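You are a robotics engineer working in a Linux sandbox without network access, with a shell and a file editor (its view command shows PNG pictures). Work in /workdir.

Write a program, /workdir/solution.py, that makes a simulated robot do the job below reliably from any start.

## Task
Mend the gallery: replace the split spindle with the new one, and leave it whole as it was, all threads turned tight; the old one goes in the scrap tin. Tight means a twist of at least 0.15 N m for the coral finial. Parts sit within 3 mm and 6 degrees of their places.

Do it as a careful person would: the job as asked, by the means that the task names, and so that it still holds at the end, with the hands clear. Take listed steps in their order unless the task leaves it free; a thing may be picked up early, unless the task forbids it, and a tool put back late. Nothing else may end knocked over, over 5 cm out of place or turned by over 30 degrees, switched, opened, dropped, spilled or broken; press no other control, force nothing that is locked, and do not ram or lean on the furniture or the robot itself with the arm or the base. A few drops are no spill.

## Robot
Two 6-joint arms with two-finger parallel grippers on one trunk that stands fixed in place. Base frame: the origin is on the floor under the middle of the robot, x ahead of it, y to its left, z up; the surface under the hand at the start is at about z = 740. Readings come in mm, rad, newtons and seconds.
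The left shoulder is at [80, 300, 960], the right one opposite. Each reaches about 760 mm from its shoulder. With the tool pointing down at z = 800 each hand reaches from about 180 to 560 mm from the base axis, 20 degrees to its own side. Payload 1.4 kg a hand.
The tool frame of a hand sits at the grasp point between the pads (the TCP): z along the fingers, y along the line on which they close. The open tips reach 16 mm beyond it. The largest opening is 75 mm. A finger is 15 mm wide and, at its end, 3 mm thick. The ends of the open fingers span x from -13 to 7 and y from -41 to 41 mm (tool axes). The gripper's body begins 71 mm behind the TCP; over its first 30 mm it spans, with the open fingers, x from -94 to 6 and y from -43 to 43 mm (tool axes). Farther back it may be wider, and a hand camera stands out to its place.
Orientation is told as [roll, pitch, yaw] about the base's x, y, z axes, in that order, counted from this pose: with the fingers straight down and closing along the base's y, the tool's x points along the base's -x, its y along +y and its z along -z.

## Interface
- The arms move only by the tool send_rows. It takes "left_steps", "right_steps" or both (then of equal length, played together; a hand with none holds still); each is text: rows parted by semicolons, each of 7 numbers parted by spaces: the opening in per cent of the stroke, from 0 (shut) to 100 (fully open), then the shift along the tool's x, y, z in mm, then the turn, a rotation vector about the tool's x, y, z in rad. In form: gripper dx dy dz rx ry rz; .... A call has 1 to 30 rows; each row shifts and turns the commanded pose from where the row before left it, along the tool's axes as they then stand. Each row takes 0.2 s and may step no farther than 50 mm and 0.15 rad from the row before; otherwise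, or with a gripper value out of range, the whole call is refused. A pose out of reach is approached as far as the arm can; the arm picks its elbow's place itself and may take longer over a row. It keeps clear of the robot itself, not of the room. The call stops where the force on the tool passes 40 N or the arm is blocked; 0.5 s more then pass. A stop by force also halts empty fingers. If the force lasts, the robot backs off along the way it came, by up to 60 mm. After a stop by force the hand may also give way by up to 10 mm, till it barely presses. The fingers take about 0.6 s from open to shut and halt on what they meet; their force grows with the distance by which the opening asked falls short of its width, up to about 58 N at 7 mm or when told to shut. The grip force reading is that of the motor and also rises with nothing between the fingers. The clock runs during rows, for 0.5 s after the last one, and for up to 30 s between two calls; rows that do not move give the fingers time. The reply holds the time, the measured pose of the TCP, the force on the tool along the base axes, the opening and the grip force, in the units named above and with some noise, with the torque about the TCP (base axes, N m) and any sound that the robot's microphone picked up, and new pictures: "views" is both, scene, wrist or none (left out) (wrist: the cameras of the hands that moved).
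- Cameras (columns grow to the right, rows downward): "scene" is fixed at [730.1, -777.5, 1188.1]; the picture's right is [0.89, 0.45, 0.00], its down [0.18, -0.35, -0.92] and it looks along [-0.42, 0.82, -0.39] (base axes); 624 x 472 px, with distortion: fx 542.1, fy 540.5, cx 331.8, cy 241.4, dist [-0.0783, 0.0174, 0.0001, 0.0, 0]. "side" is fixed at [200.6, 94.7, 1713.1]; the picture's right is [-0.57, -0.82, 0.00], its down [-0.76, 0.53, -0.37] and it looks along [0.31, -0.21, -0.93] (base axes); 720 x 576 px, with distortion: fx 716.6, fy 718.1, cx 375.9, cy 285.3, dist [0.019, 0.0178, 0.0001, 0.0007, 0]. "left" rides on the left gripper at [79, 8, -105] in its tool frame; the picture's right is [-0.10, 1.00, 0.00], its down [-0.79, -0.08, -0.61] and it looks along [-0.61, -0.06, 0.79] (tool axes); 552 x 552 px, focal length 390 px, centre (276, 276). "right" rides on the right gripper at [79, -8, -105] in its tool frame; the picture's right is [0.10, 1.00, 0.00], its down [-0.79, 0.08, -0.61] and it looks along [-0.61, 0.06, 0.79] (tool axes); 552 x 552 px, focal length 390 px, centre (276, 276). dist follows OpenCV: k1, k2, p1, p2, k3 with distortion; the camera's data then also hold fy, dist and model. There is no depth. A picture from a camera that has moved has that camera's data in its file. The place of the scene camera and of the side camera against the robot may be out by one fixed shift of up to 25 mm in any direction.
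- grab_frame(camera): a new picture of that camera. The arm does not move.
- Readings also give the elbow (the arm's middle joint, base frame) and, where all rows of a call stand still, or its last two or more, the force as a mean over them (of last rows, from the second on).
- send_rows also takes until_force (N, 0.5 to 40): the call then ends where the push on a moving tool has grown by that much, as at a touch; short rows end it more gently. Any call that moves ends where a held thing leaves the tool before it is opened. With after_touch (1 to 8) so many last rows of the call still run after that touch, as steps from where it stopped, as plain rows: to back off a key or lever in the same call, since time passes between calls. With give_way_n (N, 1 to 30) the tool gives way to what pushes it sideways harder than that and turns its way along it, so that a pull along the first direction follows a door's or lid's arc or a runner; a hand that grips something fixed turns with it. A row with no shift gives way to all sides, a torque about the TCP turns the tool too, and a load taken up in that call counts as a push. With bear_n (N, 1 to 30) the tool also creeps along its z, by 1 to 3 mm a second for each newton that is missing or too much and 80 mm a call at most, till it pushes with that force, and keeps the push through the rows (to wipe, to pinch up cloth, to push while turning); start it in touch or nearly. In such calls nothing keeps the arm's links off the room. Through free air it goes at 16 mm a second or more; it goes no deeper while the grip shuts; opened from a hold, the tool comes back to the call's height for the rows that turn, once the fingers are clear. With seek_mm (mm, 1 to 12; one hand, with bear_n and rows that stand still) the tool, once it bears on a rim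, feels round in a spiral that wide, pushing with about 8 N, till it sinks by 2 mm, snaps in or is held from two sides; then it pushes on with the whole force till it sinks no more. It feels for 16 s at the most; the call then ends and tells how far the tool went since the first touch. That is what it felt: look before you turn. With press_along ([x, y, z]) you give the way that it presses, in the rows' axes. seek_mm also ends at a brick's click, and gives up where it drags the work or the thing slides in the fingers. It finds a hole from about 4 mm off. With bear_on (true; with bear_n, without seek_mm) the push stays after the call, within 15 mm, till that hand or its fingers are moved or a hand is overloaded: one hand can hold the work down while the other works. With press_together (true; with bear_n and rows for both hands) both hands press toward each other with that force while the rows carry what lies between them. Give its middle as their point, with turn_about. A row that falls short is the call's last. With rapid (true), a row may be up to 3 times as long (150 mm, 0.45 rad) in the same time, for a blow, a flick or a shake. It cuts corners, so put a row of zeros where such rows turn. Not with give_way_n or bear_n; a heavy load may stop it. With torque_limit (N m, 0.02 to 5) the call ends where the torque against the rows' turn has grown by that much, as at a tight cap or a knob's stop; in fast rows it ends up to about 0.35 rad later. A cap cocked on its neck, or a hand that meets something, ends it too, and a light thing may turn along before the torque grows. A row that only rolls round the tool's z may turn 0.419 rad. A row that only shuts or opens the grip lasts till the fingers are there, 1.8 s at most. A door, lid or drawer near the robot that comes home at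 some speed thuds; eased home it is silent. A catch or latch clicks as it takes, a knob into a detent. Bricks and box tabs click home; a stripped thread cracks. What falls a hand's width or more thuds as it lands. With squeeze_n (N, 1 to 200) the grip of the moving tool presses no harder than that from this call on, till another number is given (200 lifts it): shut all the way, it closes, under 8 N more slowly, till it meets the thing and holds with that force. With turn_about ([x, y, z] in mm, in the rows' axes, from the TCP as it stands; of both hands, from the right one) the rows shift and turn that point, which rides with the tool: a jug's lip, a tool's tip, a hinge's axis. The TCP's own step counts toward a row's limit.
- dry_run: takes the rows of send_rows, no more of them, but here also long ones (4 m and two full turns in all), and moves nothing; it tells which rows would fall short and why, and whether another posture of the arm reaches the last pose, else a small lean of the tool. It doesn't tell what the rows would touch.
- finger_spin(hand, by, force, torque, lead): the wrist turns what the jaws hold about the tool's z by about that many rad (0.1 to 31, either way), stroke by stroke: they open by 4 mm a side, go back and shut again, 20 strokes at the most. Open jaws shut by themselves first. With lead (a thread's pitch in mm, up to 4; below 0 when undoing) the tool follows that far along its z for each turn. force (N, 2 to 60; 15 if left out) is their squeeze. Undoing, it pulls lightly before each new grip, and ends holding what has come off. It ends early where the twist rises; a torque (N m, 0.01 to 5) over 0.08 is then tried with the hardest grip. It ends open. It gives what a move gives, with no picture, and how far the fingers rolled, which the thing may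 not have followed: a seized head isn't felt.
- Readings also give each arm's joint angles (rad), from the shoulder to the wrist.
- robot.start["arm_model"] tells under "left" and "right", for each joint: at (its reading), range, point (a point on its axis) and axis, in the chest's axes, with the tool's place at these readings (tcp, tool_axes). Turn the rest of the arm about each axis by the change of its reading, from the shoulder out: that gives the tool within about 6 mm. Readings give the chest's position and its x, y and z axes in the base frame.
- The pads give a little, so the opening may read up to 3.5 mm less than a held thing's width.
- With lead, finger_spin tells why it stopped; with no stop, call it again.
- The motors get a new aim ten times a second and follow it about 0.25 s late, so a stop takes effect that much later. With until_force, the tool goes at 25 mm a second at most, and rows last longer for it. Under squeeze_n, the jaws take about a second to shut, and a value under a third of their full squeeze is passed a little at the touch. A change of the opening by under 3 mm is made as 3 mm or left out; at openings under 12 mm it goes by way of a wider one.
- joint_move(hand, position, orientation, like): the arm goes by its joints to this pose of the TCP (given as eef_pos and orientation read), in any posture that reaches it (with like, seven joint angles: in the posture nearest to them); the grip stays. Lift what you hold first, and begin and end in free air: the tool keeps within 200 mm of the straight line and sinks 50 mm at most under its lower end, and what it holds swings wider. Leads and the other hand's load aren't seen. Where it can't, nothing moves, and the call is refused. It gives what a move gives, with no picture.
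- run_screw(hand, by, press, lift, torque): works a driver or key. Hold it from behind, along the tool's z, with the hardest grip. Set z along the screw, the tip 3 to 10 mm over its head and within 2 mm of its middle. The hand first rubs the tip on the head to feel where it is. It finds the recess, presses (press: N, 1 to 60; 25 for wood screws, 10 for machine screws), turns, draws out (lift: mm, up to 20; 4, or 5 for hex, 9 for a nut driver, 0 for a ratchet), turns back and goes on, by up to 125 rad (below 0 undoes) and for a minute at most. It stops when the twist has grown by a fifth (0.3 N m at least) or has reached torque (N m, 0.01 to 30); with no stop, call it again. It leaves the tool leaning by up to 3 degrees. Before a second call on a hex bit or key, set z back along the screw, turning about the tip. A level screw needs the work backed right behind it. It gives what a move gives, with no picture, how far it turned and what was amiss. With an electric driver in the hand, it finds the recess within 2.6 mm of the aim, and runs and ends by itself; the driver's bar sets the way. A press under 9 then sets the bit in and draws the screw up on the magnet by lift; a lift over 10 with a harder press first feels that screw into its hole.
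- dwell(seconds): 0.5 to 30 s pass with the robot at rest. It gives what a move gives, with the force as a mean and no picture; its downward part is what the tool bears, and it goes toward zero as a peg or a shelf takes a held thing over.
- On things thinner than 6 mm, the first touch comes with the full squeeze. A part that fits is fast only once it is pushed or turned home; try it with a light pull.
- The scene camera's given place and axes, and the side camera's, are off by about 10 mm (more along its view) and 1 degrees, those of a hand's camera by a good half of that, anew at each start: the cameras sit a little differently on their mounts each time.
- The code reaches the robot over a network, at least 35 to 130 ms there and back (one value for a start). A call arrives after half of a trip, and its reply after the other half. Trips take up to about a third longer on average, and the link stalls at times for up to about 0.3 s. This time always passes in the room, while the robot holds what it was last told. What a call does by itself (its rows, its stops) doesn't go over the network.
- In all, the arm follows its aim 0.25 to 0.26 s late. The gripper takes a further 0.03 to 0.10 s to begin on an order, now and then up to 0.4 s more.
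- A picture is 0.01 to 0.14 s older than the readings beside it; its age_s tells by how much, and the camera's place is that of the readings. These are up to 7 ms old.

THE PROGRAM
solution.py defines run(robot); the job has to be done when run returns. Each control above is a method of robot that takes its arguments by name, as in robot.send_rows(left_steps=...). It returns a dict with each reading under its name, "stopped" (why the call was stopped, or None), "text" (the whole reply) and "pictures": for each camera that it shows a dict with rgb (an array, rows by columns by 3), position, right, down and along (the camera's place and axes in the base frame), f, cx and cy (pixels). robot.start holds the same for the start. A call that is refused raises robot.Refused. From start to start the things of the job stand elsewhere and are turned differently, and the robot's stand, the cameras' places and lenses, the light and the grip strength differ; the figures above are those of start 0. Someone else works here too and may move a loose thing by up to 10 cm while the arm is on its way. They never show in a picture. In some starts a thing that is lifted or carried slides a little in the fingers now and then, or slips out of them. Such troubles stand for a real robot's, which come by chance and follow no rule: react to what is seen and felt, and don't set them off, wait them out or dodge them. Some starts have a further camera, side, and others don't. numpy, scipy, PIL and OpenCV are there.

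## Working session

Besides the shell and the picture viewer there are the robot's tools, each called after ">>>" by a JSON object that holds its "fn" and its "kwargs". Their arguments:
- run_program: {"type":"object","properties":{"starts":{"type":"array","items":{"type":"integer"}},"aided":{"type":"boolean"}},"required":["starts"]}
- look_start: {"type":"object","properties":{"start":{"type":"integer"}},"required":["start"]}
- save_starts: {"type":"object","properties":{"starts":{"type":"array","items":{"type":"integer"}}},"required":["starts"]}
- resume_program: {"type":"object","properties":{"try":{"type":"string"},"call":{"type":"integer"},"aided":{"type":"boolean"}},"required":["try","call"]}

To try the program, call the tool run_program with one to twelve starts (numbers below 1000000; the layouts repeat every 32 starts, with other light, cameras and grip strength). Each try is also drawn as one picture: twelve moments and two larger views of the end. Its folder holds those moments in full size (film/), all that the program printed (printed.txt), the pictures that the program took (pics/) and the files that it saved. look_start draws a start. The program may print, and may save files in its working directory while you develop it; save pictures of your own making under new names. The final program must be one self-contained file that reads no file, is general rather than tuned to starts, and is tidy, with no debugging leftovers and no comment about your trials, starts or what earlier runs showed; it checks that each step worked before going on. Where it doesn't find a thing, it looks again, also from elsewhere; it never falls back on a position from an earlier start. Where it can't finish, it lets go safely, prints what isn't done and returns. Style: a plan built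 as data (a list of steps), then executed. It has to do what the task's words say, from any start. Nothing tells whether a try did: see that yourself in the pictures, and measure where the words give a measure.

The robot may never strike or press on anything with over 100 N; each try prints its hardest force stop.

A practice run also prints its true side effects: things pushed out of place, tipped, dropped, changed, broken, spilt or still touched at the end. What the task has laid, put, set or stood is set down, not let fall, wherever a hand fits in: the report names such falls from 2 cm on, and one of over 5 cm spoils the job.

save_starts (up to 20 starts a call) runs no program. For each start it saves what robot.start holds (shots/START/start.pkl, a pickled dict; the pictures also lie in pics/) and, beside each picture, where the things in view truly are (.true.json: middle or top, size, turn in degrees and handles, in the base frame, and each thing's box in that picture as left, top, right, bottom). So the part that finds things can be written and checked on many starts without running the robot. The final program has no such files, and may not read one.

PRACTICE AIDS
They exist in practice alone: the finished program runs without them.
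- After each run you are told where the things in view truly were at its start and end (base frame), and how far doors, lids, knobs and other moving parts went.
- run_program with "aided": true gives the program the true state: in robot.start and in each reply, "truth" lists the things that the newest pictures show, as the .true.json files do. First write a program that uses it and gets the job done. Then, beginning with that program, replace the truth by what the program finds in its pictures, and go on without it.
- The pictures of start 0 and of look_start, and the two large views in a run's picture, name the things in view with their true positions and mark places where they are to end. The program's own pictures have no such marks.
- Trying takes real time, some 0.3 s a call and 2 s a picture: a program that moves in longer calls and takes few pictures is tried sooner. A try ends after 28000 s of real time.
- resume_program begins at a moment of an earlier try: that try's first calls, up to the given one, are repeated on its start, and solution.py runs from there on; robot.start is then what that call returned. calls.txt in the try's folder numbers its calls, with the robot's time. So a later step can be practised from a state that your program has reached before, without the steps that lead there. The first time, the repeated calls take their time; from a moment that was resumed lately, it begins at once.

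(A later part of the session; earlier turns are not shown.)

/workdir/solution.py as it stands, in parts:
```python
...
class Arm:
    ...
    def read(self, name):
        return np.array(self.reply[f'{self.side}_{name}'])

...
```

View /workdir/tmp/pm.png

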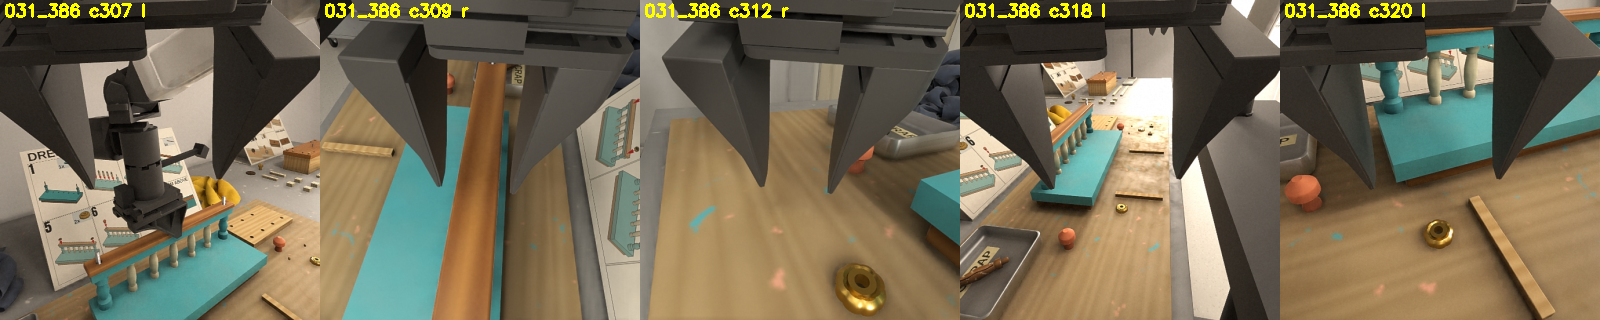

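```bash
cd /workdir; cat src/a_geometry.py src/b_things.py
```

```text
"""Replace the split spindle of the dresser gallery and put the gallery together again.

Lengths are in mm. Poses are 4x4 matrices in the gallery frame: its origin lies on the work
board under the middle spindle, x runs along the rail to the right, y away from the robot, z up.
Each arm learns where it truly is in that frame by fitting the outlines of the things to the
pictures of its hand camera.
"""
from dataclasses import dataclass
from itertools import product

import cv2
import numpy as np
from numpy.linalg import inv, norm
from scipy.spatial import ConvexHull
from scipy.spatial.transform import Rotation


class Trouble(Exception):
    """A step has not worked."""


# ---------------------------------------------------------------- poses

SAME = np.eye(4)
DOWN = np.diag([-1.0, 1.0, -1.0, 1.0])


def twist(x):
    """The poses for shifts and rotation vectors, six numbers each."""
    x = np.array(x, float)
    pose = np.tile(SAME, x.shape[:-1] + (1, 1))
    turns = Rotation.from_rotvec(x[..., 3:].reshape(-1, 3)).as_matrix()
    pose[..., :3, :3] = turns.reshape(x.shape[:-1] + (3, 3))
    pose[..., :3, 3] = x[..., :3]
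    return pose


def untwist(pose):
    turns = Rotation.from_matrix(pose[..., :3, :3].reshape(-1, 3, 3)).as_rotvec()
    return np.concatenate([pose[..., :3, 3], turns.reshape(pose.shape[:-2] + (3,))], -1)


def shift(x=0, y=0, z=0):
    return twist(np.stack(np.broadcast_arrays(x, y, z, 0, 0, 0), -1))


def turn(x=0, y=0, z=0):
    """A turn by a rotation vector in degrees."""
    return twist(np.radians(np.stack(np.broadcast_arrays(0, 0, 0, x, y, z), -1)))


def carry(pose, points):
    """The points, given in the pose's own frame, as they lie in the outer frame."""
    points = np.asarray(points, float)
    offset = pose[..., :3, 3] if points.ndim == 1 else pose[..., None, :3, 3]
    return points @ np.swapaxes(pose[..., :3, :3], -1, -2) + offset


def grid(*values):
    """All combinations of the values, as one array for each."""
    return np.reshape(np.meshgrid(*values), (len(values), -1))


def unit(v):
    return v / np.maximum(norm(v, axis=-1, keepdims=True), 1e-9)


def spread(mm, degrees):
    """The covariance of a pose with these standard deviations."""
    return np.diag(np.r_[np.ones(3) * mm, np.ones(3) * np.radians(degrees)] ** 2)


def bearing(direction):
    return np.degrees(np.arctan2(direction[1], direction[0]))


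def lean(pose):
    """The angle between the pose's z and the vertical, in degrees."""
    return np.degrees(np.arccos(np.clip(pose[..., 2, 2], -1, 1)))


def lying(pose):
    return lean(pose) > 30


# ---------------------------------------------------------------- solids
# outline() gives rows of: point, tangent, outward direction, and 1 for a crease between two faces.
# hit() gives how far each ray runs before it meets the solid, gap() how far points lie outside it.

class Hull:
    """A convex solid. Its long edges are sampled more thinly, since they tell less."""

    def __init__(self, corners, paint, thinning=2):
        self.paint, self.thinning = paint, thinning
        self.corners = corners = np.array(corners, float)
        hull = ConvexHull(corners)
        normals = hull.equations[:, :3]
        self.planes = np.unique(hull.equations.round(6), axis=0)
        self.low, self.high = corners.min(0), corners.max(0)
        self.edges = [(*corners[np.delete(hull.simplices[i], k)], normals[i], normals[j])
                      for i, near in enumerate(hull.neighbors) for k, j in enumerate(near)
                      if i < j and normals[i] @ normals[j] < 0.9999]

    def outline(self, eye, pitch):
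        rows = [np.zeros((0, 10))]
        for a, b, n, m in self.edges:
            f, g = n @ unit(eye - a), m @ unit(eye - a)
            crease = min(f, g) > 0
            if max(f, g) <= 0 or crease and (n @ m > 0.3 or min(f, g) < 0.1):
                continue
            count = max(1, int(norm(b - a) / pitch / (self.thinning if norm(b - a) > 100 else 1)))
            outward = n + m if crease else n * abs(g) + m * abs(f)
            rows.append(np.c_[a + np.outer((np.arange(count) + 0.5) / count, b - a),
                              np.tile(np.r_[unit(b - a), unit(outward), crease], (count, 1))])
        return np.vstack(rows)

    def hit(self, eye, rays):
        slope = rays @ self.planes[:, :3].T
        t = -(self.planes @ np.r_[eye, 1]) / np.where(abs(slope) < 1e-9, 1e-9, slope)
        near = np.where(slope <= -1e-9, t, -np.inf).max(1)
        far = np.where(slope > -1e-9, t, np.inf).min(1)
        return np.where((near < far) & (near > 0), near, np.inf)

    def gap(self, points):
        return (points @ self.planes[:, :3].T + self.planes[:, 3]).max(-1)


def box(xs, ys, zs, paint, thinning=2):
    return Hull([(x, y, z) for x in xs for y in ys for z in zs], paint, thinning)


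class Lathe:
    """A solid turned about its z, from a profile of (radius, height) that runs upward."""

    def __init__(self, profile, paint):
        self.paint = paint
        self.profile = np.array([(0, profile[0][1]), *profile, (0, profile[-1][1])], float)
        along = unit(np.diff(self.profile, axis=0))
        self.normals = np.c_[along[:, 1], -along[:, 0]]
        self.corners = carry(turn(z=np.arange(0, 360, 15)), np.insert(self.profile, 1, 0, axis=1)).reshape(-1, 3)
        radius = self.profile[:, 0].max()
        self.low = np.array([-radius, -radius, profile[0][1]])
        self.high = np.array([radius, radius, profile[-1][1]])

    def outline(self, eye, pitch):
        away, bearing = np.hypot(*eye[:2]) + 1e-9, np.arctan2(eye[1], eye[0])

        def spun(section, angles):
            r, z = np.atleast_2d(section).T
            angles = angles + bearing
            return np.column_stack(np.broadcast_arrays(r * np.cos(angles), r * np.sin(angles), z))

        rows = [np.zeros((0, 10))]
        for a, b, n in zip(self.profile, self.profile[1:], self.normals):
            level, count = n @ (a - [0, eye[2]]), round(norm(b - a) / pitch)
            if count and abs(level) < abs(n[0]) * away:
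                line = a + np.outer((np.arange(count) + 0.5) / count, b - a)
                for side in (1, -1):
                    angles = np.full(count, side * np.arccos(level / (n[0] * away)))
                    rows.append(np.c_[spun(line, angles), spun(unit(b - a), angles),
                                      spun(n, angles), np.zeros(count)])
        for a, n, m in zip(self.profile[1:], self.normals, self.normals[1:]):
            if n[0] * m[1] > n[1] * m[0]:
                count = max(8, int(2 * np.pi * a[0] / pitch))
                angles = (np.arange(count) + 0.5) * 2 * np.pi / count
                ring, below, above = spun(a, angles), spun(n, angles), spun(m, angles)
                f, g = ((eye - ring) * below).sum(1), ((eye - ring) * above).sum(1)
                outward = unit(below * abs(g)[:, None] + above * abs(f)[:, None])
                rows.append(np.c_[ring, spun([1, 0], angles + np.pi / 2), outward,
                                  np.zeros(count)][f * g < 0])
        return np.vstack(rows)

    def hit(self, eye, rays):
        starts, ends = self.profile[:-1], self.profile[1:]
        low, high = np.minimum(starts, ends).T - 0.01, np.maximum(starts, ends).T + 0.01
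        nr, nz = self.normals.T
        u, w = (self.normals * starts).sum(1) - nz * eye[2], -np.outer(rays[:, 2], nz)
        dd = (rays[:, :2] ** 2).sum(1, keepdims=True)
        de, ee = rays[:, :2] @ eye[:2, None], eye[:2] @ eye[:2]
        a, b, c = nr ** 2 * dd - w * w, nr ** 2 * de - u * w, nr ** 2 * ee - u * u
        a = np.where(abs(a) < 1e-12, 1e-12, a)
        square = b * b - a * c
        t = (np.multiply.outer([1, -1], np.sqrt(np.maximum(square, 0))) - b) / a
        r, z = np.sqrt(np.maximum(dd * t * t + 2 * de * t + ee, 0)), eye[2] + t * rays[:, 2:]
        met = (square > -1e-6) & (t > 0) & (r > low[0]) & (r < high[0]) & (z > low[1]) & (z < high[1])
        return np.where(met, t, np.inf).min((0, 2))

    def gap(self, points):
        r, z = norm(points[:, :2], axis=1), points[:, 2]
        radius = np.interp(z, self.profile[1:-1, 1], self.profile[1:-1, 0])
        return np.maximum(r - radius, np.maximum(self.low[2] - z, z - self.high[2]))


def moved(pose, shapes):
    """Shapes are pairs of a solid and its pose."""
    return [(solid, pose @ own) for solid, own in shapes]


def cast(shapes, rays):
    """For rays from the origin: how far they run, and the index of the shape that they meet."""
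    depth, which = np.full(len(rays), np.inf), np.full(len(rays), -1)
    for index, (solid, pose) in enumerate(shapes):
        middle, radius = carry(pose, (solid.low + solid.high) / 2), norm(solid.high - solid.low) / 2
        near = np.flatnonzero(middle @ middle - np.maximum(rays @ middle, 0) ** 2 < radius ** 2 + 1)
        if len(near):
            t = solid.hit(inv(pose)[:3, 3], rays[near] @ pose[:3, :3])
            first = t < depth[near]
            depth[near[first]], which[near[first]] = t[first], index
    return depth, which


def clearance(shapes, poses, balls, enough=30.0):
    """For each pose: how far its balls (x, y, z, radius) stay from the shapes."""
    points = carry(poses, balls[:, :3])
    gaps, coordinates = np.full(points.shape[:-1], np.inf), np.moveaxis(points, -1, 0).astype(np.float32, 'C')
    for solid, pose in shapes:
        middle = carry(pose, (solid.low + solid.high) / 2)[:, None]
        reach = (abs(pose[:3, :3]) @ (solid.high - solid.low) / 2)[:, None] + enough + balls[:, 3]
        near = np.all([(low < values) & (values < high) for values, low, high
                       in zip(coordinates, *np.float32([middle - reach, middle + reach]))], 0)
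        if near.any():
            gaps[near] = np.minimum(gaps[near], solid.gap(carry(inv(pose), points[near])))
    return np.minimum((gaps - balls[:, 3]).min(-1), enough)


# ---------------------------------------------------------------- the things of the job

BOARD_HEIGHT = 752
BASE_TOP, POST_TOP, STUD_TOP = 40, 100, 140
POSTS, SOCKETS = (-140, 140), (-90, -45, 0, 45, 90)
RACK_HOLES = [(220, -20), (265, -20), (310, -20), (355, -20), (220, 40), (265, 40), (310, 40)]

POST = Lathe([(11, 0), (11, 12), (7, 16), (10.4, 30), (7, 44), (11, 48), (11, 60)], 'teal')
STUD = Lathe([(3, POST_TOP), (3, STUD_TOP - 1.5), (1.7, STUD_TOP)], 'steel')
TURNING = [(3, 0), (4, 1.5), (4, 10), (7.5, 10), (7.5, 16), (5.2, 19), (8, 34), (8, 46),
           (5.2, 60.7), (7.5, 63.8), (7.5, 70), (4, 70), (4, 78.5), (3, 80)]


def hole(radius):
    return Lathe([(radius, -0.05), (radius, 0.05)], 'dark')


def holes(radius, xs, zs):
    return [(hole(radius), shift(x, 0, z)) for x in xs for z in zs]


@dataclass(eq=False)
class Kind:
    solid: object
    grip_height: float = 0.0    # of the pads over the part's foot; 0: pinched with the very tips
    entry: float = STUD_TOP     # the height at which the foot meets the stud or the socket
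    holes: tuple = ()
    leans: tuple = (0,)         # at which it can come to rest
    girdles: tuple = ()         # the heights at which it can be gripped from all sides
    releases: tuple = ((0, 15, 30, 42), (90, 70, 110))    # leans from which it settles upright; on its side
    either_way_up: bool = False

    @property
    def round(self):
        return isinstance(self.solid, Lathe)

    @property
    def long(self):
        return self.solid.high[0] > 100

    @property
    def width(self):
        return 2 * self.solid.high[1]

    @property
    def middle(self):
        return (self.solid.low + self.solid.high) / 2

    @property
    def stands_alone(self):
        return 0 in self.releases[0]

    def tipped(self, angle):
        return turn(x=angle) if self.long else turn(y=angle)

    def about_middle(self, turned):
        return shift(*self.middle) @ turned @ shift(*-self.middle)

    def span(self, grip):
        """Its width between the fingers."""
        return np.ptp(self.solid.corners @ grip[:3, 1])

    def resting(self, turned):
        """The pose in which it rests over the origin when it is turned so."""
        return shift(z=-carry(turned, self.solid.corners - self.middle)[:, 2].min()) @ turned @ shift(*-self.middle)

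    @property
    def stances(self):
        """The ways to rest on a level surface: for each lean, a list of poses."""
        return [[self.resting(turn(z=heading) @ self.tipped(angle))
                 for heading in (range(-36, 37, 3) if self.long else range(0, 360, 12 if angle % 180 else 360))]
                for angle in self.leans]

    @property
    def plain_to_see(self):
        """Which of its shifts and turns in the fingers their own camera can tell (z: the line of sight)."""
        if not self.round:
            return 0, 1, 0, 1, 0, 1
        return 1 if self.grip_height else (1, 1, 0, 0, 0.3, 0)

    @property
    def headroom(self):
        """How far the open fingers rise to be clear of the part."""
        return self.solid.high[2] - self.grip_height + 22


FINIAL = Kind(Lathe([(8, 0), (8, 2.5), (6.5, 6), (7.9, 13.4), (12.4, 17), (12.4, 26), (4, 34)], 'coral'), 21.5,
              holes=holes(3, [0], [0]), leans=(0, 80, 137, 180), girdles=(21.5,),
              releases=((0, 9), (80, 60, 95)))
COLLAR = Kind(Lathe([(11.7, 0), (11.7, 4.1), (7.8, 7)], 'brass'),
              holes=holes(3.3, [0], (0, 7)), leans=(0, 90, 180), girdles=(2,),
              releases=((0, 20, 40, 55, 63, 68, 71), (180,)))
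CAP = Kind(Hull([(x * (159.8 - inset), y * (13.9 - inset), z) for x in (1, -1) for y in (1, -1)
                 for inset, z in ((1.4, 0), (0, 1.4), (0, 7.5), (1.4, 8.9))], 'oak', 5), 7.0,
           holes=holes(3.3, POSTS, (0, 8.9)), leans=(0, -20, 20, 90), releases=((0, 15, 30, 45, 60, 120, 135),),
           either_way_up=True)
RAIL = Kind(box((-156, 156), (-11, 11), (0, 14), 'teal', 5), 13.5,
            holes=holes(3.3, POSTS, (0, 14)) + holes(4.25, SOCKETS, [0]), leans=(0, -30, 90, 60, 180, 150, 270, 240),
            releases=((0, 15, 30, 42), (90, 70, 110, 116)))
SPINDLE, SPLIT_SPINDLE = (Kind(Lathe(TURNING, paint), 42.0, BASE_TOP, leans=(0, 40, 90), girdles=(42, 13, 67),
                               releases=((90,),), either_way_up=True) for paint in ('cream', 'brown'))
TIN = Kind(Hull([(x * (65 - inset), y * (49 + inset), z) for x in (1, -1) for y in (1, -1)
                 for inset in (0, 6) for z in (0, 24)], 'steel'))
TIN_FLOOR = 4
TIN_SHELL = ([(box((-65, 65), (-55, 55), (0, TIN_FLOOR), 'steel'), SAME)]
             + [(box((-1, 1), (-55, 55), (0, 24), 'steel'), shift(x)) for x in (-64, 64)]
             + [(box((-65, 65), (-1, 1), (0, 24), 'steel'), shift(0, y)) for y in (-54, 54)])

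GALLERY = ([(box((-160, 160), (-95, 25), (20, BASE_TOP), 'teal'), SAME)]
           + [(POST, shift(x, 0, BASE_TOP)) for x in POSTS])
BOARD = ([(box((-429.6, 429.6), (-234.5, 104.4), (-12, -0.2), 'wood'), SAME),
          (box((200, 375), (-40, 60), (0, 14), 'wood'), SAME)]
         + [(box((-5, 5), (-221, -125), (0, 8), 'wood'), shift(x)) for x in (-100, 100)]
         + [(hole(4.25), shift(x, y, 14)) for x, y in RACK_HOLES])
PEDESTALS = [(box((-7, 7), (-7, 7), (-4, 12), 'wood'), shift(x, y)) for x in (230, 300) for y in (-105, -175)]
FITTINGS = [(box((-148.5, 148.5), (-86, 16), (0, 20), 'oak'), SAME), *((STUD, shift(x)) for x in POSTS), *PEDESTALS]
SURROUNDS = [(box((-900, 900), (-300, 600), (-200, -12), 'none'), SAME),
             (Hull([(x, y, z) for x in (-300, 300) for y, z in ((120, -12), (180, 270), (400, -12))],
                   'none'), SAME)]

# The robot's slab, pole and shoulders, in its own frame.
TRUNK = ([(box((-150, 174), (-440, 440), (780, 859), 'none'), SAME)]
         + [(Lathe([(38, 850), (38, 1300)], 'none'), shift(x, y)) for x, y in ((0, 0), (80, 300), (80, -300))])

# The hand, in the tool frame. A finger's sections are (z, x of its far edge, thickness).
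FINGER = [(15.8, -4.2, 2.8), (9.5, -10.8, 3.1), (-9.35, -25, 6.9), (-35, -40, 17), (-70, -60, 31)]
FINGER_EDGE = 6.5
FINGER_PIECES = {
    side: [Hull([(x, side * y, z) for z, far, thick in sections
                 for x, y in ((FINGER_EDGE, 0), (FINGER_EDGE, thick), (far, 0), (far, 2))], 'hand')
           for sections in (FINGER[:3], FINGER[2:4], FINGER[3:])] for side in (1, -1)}
PALM = box((-94, 10), (-70, 70), (-130, -50), 'hand')
PAD, FINGERTIP, FINGER_CORNER = (-1, 0, 6), (1, 0, 12.5), (FINGER_EDGE, 0, FINGER[0][0])
STROKE = 75


def finger_shapes(opening, pieces=3):
    return [(piece, shift(y=side * opening / 2))
            for side in (1, -1) for piece in FINGER_PIECES[side][:pieces]]


def finger_balls(opening):
    depth, far, thick = np.array(FINGER[::-1]).T
    return np.array([(x, side * (opening / 2 + y), z, 0)
                     for z in (15.8, 9.5, 0, -9, -22, -35, -50) for side in (1, -1)
                     for x in np.linspace(FINGER_EDGE, np.interp(z, depth, far), 2 if z > 5 else 3)
                     for y in (0, np.interp(z, depth, thick))])


HAND_BALLS = np.array([(x, y, -63, 15) for x in (-4, -30, -56, -82) for y in (-48, -24, 0, 24, 48)]
                      + [(-44, 0, -100, 38), (-44, 0, -166, 75)]
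                      + [(15, 0, -108, 14), (45, 0, -108, 16), (84, 0, -111, 26)], float)
```

```bash
cd /workdir; cat src/c_vision.py; grep -nE "open\(|print\(|log\(|truth|pickle|imwrite|start [0-9]|trial|debug" solution.py; python3 - <<'E'
import ast,re,collections
t=open('/workdir/solution.py').read();T=ast.parse(t)
names=[n.name for n in ast.walk(T) if isinstance(n,(ast.FunctionDef,ast.ClassDef))]
names+=[x.id for n in T.body if isinstance(n,ast.Assign) for g in n.targets for x in ast.walk(g) if isinstance(x,ast.Name)]
names+=[a.asname or a.name for n in T.body if isinstance(n,(ast.Import,ast.ImportFrom)) for a in n.names]
print('unused:',[n for n in set(names) if len(re.findall(r'\b'+re.escape(n)+r'\b',t))<2])
for f in ast.walk(T):
    if isinstance(f,ast.FunctionDef):
        st={x.id for x in ast.walk(f) if isinstance(x,ast.Name) and isinstance(x.ctx,ast.Store)}|{a.arg for a in f.args.args}
        ld={x.id for x in ast.walk(f) if isinstance(x,ast.Name) and isinstance(x.ctx,ast.Load)}
        u=st-ld-{'_','self'}
        if u: print(f.name,u)
E
```

```text
# ---------------------------------------------------------------- seeing

# For each paint, the middle and the width of log(red / green) and log(blue / green).
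PAINTS = {
    'teal': ((-0.65, 0.05), (0.28, 0.17)), 'wood': ((0.16, -0.31), (0.1, 0.15)),
    'oak': ((0.38, -0.55), (0.13, 0.22)), 'coral': ((0.56, -0.3), (0.17, 0.17)),
    'brass': ((0.25, -0.8), (0.15, 0.35)), 'cream': ((0.03, -0.17), (0.09, 0.1)),
    'brown': ((0.39, -0.5), (0.12, 0.25)), 'steel': ((0, 0), (0.1, 0.12)),
    'dark': ((0.2, -0.3), (0.5, 0.5)), 'hand': ((0.02, -0.03), (0.2, 0.2)),
}
DARKER_THAN = {'dark': 110, 'hand': 130}
GAZE = unit(np.array([0, -0.33, 1]))    # the middle of what the hand leaves free of a picture
SEEN = 0.42    # a thing counts as seen where this share of its outline lies on edges


def sample(image, xy):
    grid = xy.reshape(-1, xy.shape[-2], 2).astype(np.float32)
    values = cv2.remap(image, grid, None, cv2.INTER_LINEAR, borderMode=cv2.BORDER_REPLICATE)
    return values.reshape(xy.shape[:-1] + image.shape[2:])


class Fit:
    """A pose in the camera's frame, and how well the picture's edges bear it out."""

    def __init__(self, pose, offset=None, weight=0, matched=()):
        self.pose, self.offset, self.weight = pose, offset, weight
        self.count = len(matched)
        self.share = np.sum(matched) / (self.count + 2)
        self.sure = self.share > 0.55 and self.count >= 30
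        self.evidence = self.count * (self.share - 0.5)


class View:
    """A picture of a hand camera. Its poses and points are in the camera's frame."""

    def __init__(self, picture):
        self.rgb, self.focal = picture['rgb'], picture['f']
        axes = Rotation.from_matrix(np.c_[picture['right'], picture['down'], picture['along']])
        self.place = twist(np.r_[picture['position'], axes.as_rotvec()])
        self.centre = np.array([picture['cx'], picture['cy']]) - 0.5
        smooth = cv2.GaussianBlur(self.rgb.astype(np.float32), (0, 0), 0.6)
        self.image = smooth @ np.float32([[0.3, 0.59, 0.11], [0.6, -0.6, 0], [-0.3, -0.3, 0.6]]).T
        logs = np.log(cv2.GaussianBlur(smooth, (0, 0), 0.8) + 6)
        self.hue = logs[..., [0, 2]] - logs[..., 1:2]
        gx, gy = cv2.Sobel(self.image, -1, 1, 0) / 8, cv2.Sobel(self.image, -1, 0, 1) / 8
        xx, yy, xy = (gx * gx).sum(2), (gy * gy).sum(2), (gx * gy).sum(2)
        self.maps = {('edge', 0): np.dstack([xx - yy, 2 * xy]) / (xx + yy + 30)[..., None]}
        self.unexplained = np.ones(self.rgb.shape[:2], np.float32)

    def discount(self, shapes, others):
        """From now on, disregard the edges that these shapes account for."""
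        for xy in self.pixels(self.outline(shapes, SAME, others, 1)[0]).round().astype(int):
            cv2.circle(self.unexplained, xy.tolist(), 2, 0, -1)
        self.maps = {('edge', 0): self.map('edge') * self.unexplained[..., None]}

    def map(self, name, blur=0):
        """How much each pixel looks like a paint; for 'edge', the doubled direction of edges."""
        if (name, blur) not in self.maps:
            if blur:
                found = cv2.GaussianBlur(self.map(name), (0, 0), blur)
            else:
                middle, width = np.float32(PAINTS[name])
                found = 1 / (1 + ((((self.hue - middle) / width) ** 2).sum(2) / 2) ** 2)
                if name in DARKER_THAN:
                    found *= np.clip((DARKER_THAN[name] - self.image[..., 0]) / 50, 0, 1)
            self.maps[name, blur] = found
        return self.maps[name, blur]

    def pixels(self, points):
        return points[..., :2] / np.maximum(points[..., 2:], 1e-3) * self.focal + self.centre

    def rays(self, xy):
        return unit(np.c_[(xy - self.centre) / self.focal, np.ones(len(xy))])

    def shows(self, points):
        return (points[..., 2] > 20) & (abs(self.pixels(points) - self.centre) < self.centre - 5).all(-1)

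    def outline(self, shapes, pose, others, pitch=3):
        """Points on the outline of the shapes that neither they nor the others hide."""
        rows, owner = [], []
        for index, (solid, own) in enumerate(shapes):
            eye = inv(pose @ own)[:3, 3]
            away = max(norm(eye - (solid.low + solid.high) / 2), 100)
            found = solid.outline(eye, pitch * away / self.focal)
            rows.append(np.c_[carry(own, found[:, :3]), found[:, 3:6] @ own[:3, :3].T,
                              found[:, 6:9] @ own[:3, :3].T, found[:, 9]])
            owner += [index] * len(found)
        rows = np.vstack(rows)
        shown = self.shows(carry(pose, rows[:, :3]))
        rows, owner = rows[shown], np.array(owner, int)[shown]
        points, away = rows[:, :3], norm(carry(pose, rows[:, :3]), axis=1)
        xy = self.pixels(carry(pose, points))
        along = unit(self.pixels(carry(pose, points + 0.1 * rows[:, 3:6])) - xy)
        outward = self.pixels(carry(pose, points + 0.1 * rows[:, 6:9])) - xy
        normal = np.c_[along[:, 1], -along[:, 0]]
        normal[(outward * normal).sum(1) < 0] *= -1
        everything = moved(pose, shapes) + others
        inner_depth, inner = cast(everything, self.rays(xy - 1.5 * normal))
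        outer_depth, outer = cast(everything, self.rays(xy + 3 * normal))
        paints = np.array([solid.paint for solid, _ in everything] + ['none'])
        seen = (inner == owner) & (inner_depth > away * 0.96 - 4) & (outer_depth > away * 0.94)
        seen &= (outer != owner) | (rows[:, 9] > 0) | (outer_depth > away + 8)
        seen &= (paints[owner] != 'hand') | (paints[outer] != 'hand')
        if others:
            seen &= self.unexplained[tuple(xy.round().astype(int).T[::-1])] > 0
        return points[seen], normal[seen], paints[owner[seen]], paints[outer[seen]]

    def flow(self, frame, points):
        """How the pixels of points, given in the frame, move with a twist of that frame."""
        seen = carry(frame, points)
        slope = np.zeros((len(seen), 2, 3))
        slope[:, 0, 0] = slope[:, 1, 1] = self.focal / seen[:, 2]
        slope[:, :, 2] = -self.focal * seen[:, :2] / seen[:, 2:] ** 2
        slope = slope @ frame[:3, :3]
        return np.concatenate([slope, np.cross(points[:, None, :], slope)], 2)

    def support(self, xy, normal, paint, behind, blur):
        """For each row of outline pixels: how well it lies on edges, with the right paint inside."""
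        xy = np.float32(xy)
        doubled = np.float32(np.c_[normal[:, 0] ** 2 - normal[:, 1] ** 2, 2 * normal.prod(1)])
        score = (sample(self.map('edge', blur), xy) * doubled).sum(2) * blur ** 0.5
        for name in set(paint):
            own, painted = paint == name, self.map(name, blur / 2)
            across = np.float32(normal[own] * (1.5 + blur / 2))
            score[:, own] += sample(painted, xy[:, own] - across)
            score[:, own] -= sample(painted, xy[:, own] + across) * (behind[own] != name)
        return score

    def scan(self, shapes, poses):
        """How well the picture bears out the shapes in each of many poses that are turned alike."""
        points, *sides = self.outline(shapes, poses[np.argmax(unit(poses[:, :3, 3]) @ GAZE)], [], 4)
        if not len(points):
            return np.zeros(len(poses))
        seen = carry(poses, points)
        return (self.support(self.pixels(seen), *sides, 3) * self.shows(seen)).mean(1)

    def search(self, shapes, frame, cov, others):
        """The twist of the frame that lays the outline on edges and paints, coarse to fine."""
        random = np.random.default_rng(0)
        outline = self.outline(shapes, frame, others)
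        if len(outline[0]) < 8:
            return np.zeros(6)
        some = random.permutation(len(outline[0]))[:300]
        points, *sides = (column[some] for column in outline)
        root = np.linalg.cholesky(cov)
        flow = (self.flow(frame, points) @ root).reshape(-1, 2, 6)
        power, modes = np.linalg.eigh(np.einsum('nij,nik->jk', flow, flow) / len(flow))
        reach = np.sqrt(np.maximum(power, 1e-9))
        best, step, tries = np.zeros((1, 6)), np.full(6, 1.2), 1500
        for blur in (8, 4, 4, 2, 2, 1, 1):
            if blur > max(1, reach.max() / 2):
                continue
            offspring = best[random.integers(len(best), size=tries)]
            best = np.vstack([best, offspring + random.normal(size=(tries, 6)) * step @ modes.T])
            xy = (best @ flow.reshape(-1, 6).T).reshape(len(best), -1, 2) + self.pixels(carry(frame, points))
            best = best[np.argsort(0.004 * (best ** 2).sum(1) - self.support(xy, *sides, blur).mean(1))[:25]]
            step, tries = np.minimum(0.7, blur / 2 / reach), 600
        return root @ best[0]

    def nearest_edges(self, xy, normal, reach):
        """Where the picture has an edge along each normal, and how clear it is (0 to 1)."""
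        steps = np.arange(-reach - 1, reach + 1.01, 0.5)
        lines = xy[:, None] + normal[:, None] * steps[:, None]
        along = np.c_[normal[:, 1], -normal[:, 0]][:, None]
        section = sum(sample(self.image, lines + side * along) for side in (-1, 0, 1)) / 3
        slope = norm(section[:, 2:] - section[:, :-2], axis=2)
        slope = cv2.GaussianBlur(slope, (5, 1), 1.0, borderType=cv2.BORDER_REPLICATE)
        a, b, c, steps = slope[:, :-2], slope[:, 1:-1], slope[:, 2:], steps[2:-2]
        peaks = np.where((b > a) & (b >= c), b * np.exp(-1.5 * (steps / reach) ** 2), 0)
        best = np.arange(len(xy)), peaks.argmax(1)
        a, b, c, found = a[best], b[best], c[best], peaks[best] > 0
        offset = steps[best[1]] + found * 0.25 * (a - c) / np.minimum(a - 2 * b + c, -1e-6)
        return xy + normal * offset[:, None], found * b * b / (b * b + 25)

    def refine(self, shapes, frame, cov, others, pitch, offset):
        """Draw the outline onto the edges next to it."""
        prior = inv(cov)
        for reach, slack in ((4, 2.0), (3, 1.2), (2.5, 0.8)):
            pose = frame @ twist(offset)
            if reach >= 3:
                points, normal, _, _ = self.outline(shapes, pose, others, pitch)
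            if len(points) < 8:
                return Fit(frame)
            edges, clear = self.nearest_edges(self.pixels(carry(pose, points)), normal, reach)
            for _ in range(4):
                placed = carry(twist(offset), points)
                miss = ((edges - self.pixels(carry(frame, placed))) * normal).sum(1)
                slope = np.einsum('ni,nij->nj', normal, self.flow(frame, placed))
                trust = clear / (1 + (miss / slack) ** 2) ** 2
                weight = slope.T * trust @ slope
                offset = offset + np.linalg.solve(weight + prior, slope.T @ (trust * miss) - prior @ offset)
        close = abs(miss) < np.maximum(1, 0.45 * self.focal / carry(frame, placed)[:, 2])
        return Fit(frame @ twist(offset), offset, weight, close & (clear > 0.3))

    def fit(self, shapes, frame, cov, others, pitch=3, breadth=1.0):
        """Fit shapes that ride on a frame whose pose is known to within the covariance."""
        near = self.refine(shapes, frame, cov, others, pitch, np.zeros(6))
        if near.share > 0.82:
            return near
        offset = self.search(shapes, frame, cov * breadth ** 2, others)
        return max(near, self.refine(shapes, frame, cov, others, pitch, offset), key=lambda fit: fit.share)


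382:# For each paint, the middle and the width of log(red / green) and log(blue / green).
422:        logs = np.log(cv2.GaussianBlur(smooth, (0, 0), 0.8) + 6)
1928:            print(f'{words(action, *details)}: {trouble}')
1940:            print('Not done:', '; '.join(words(*step) for step in PLAN[number:]))
1944:    print('The gallery is mended.')
unused: []
```

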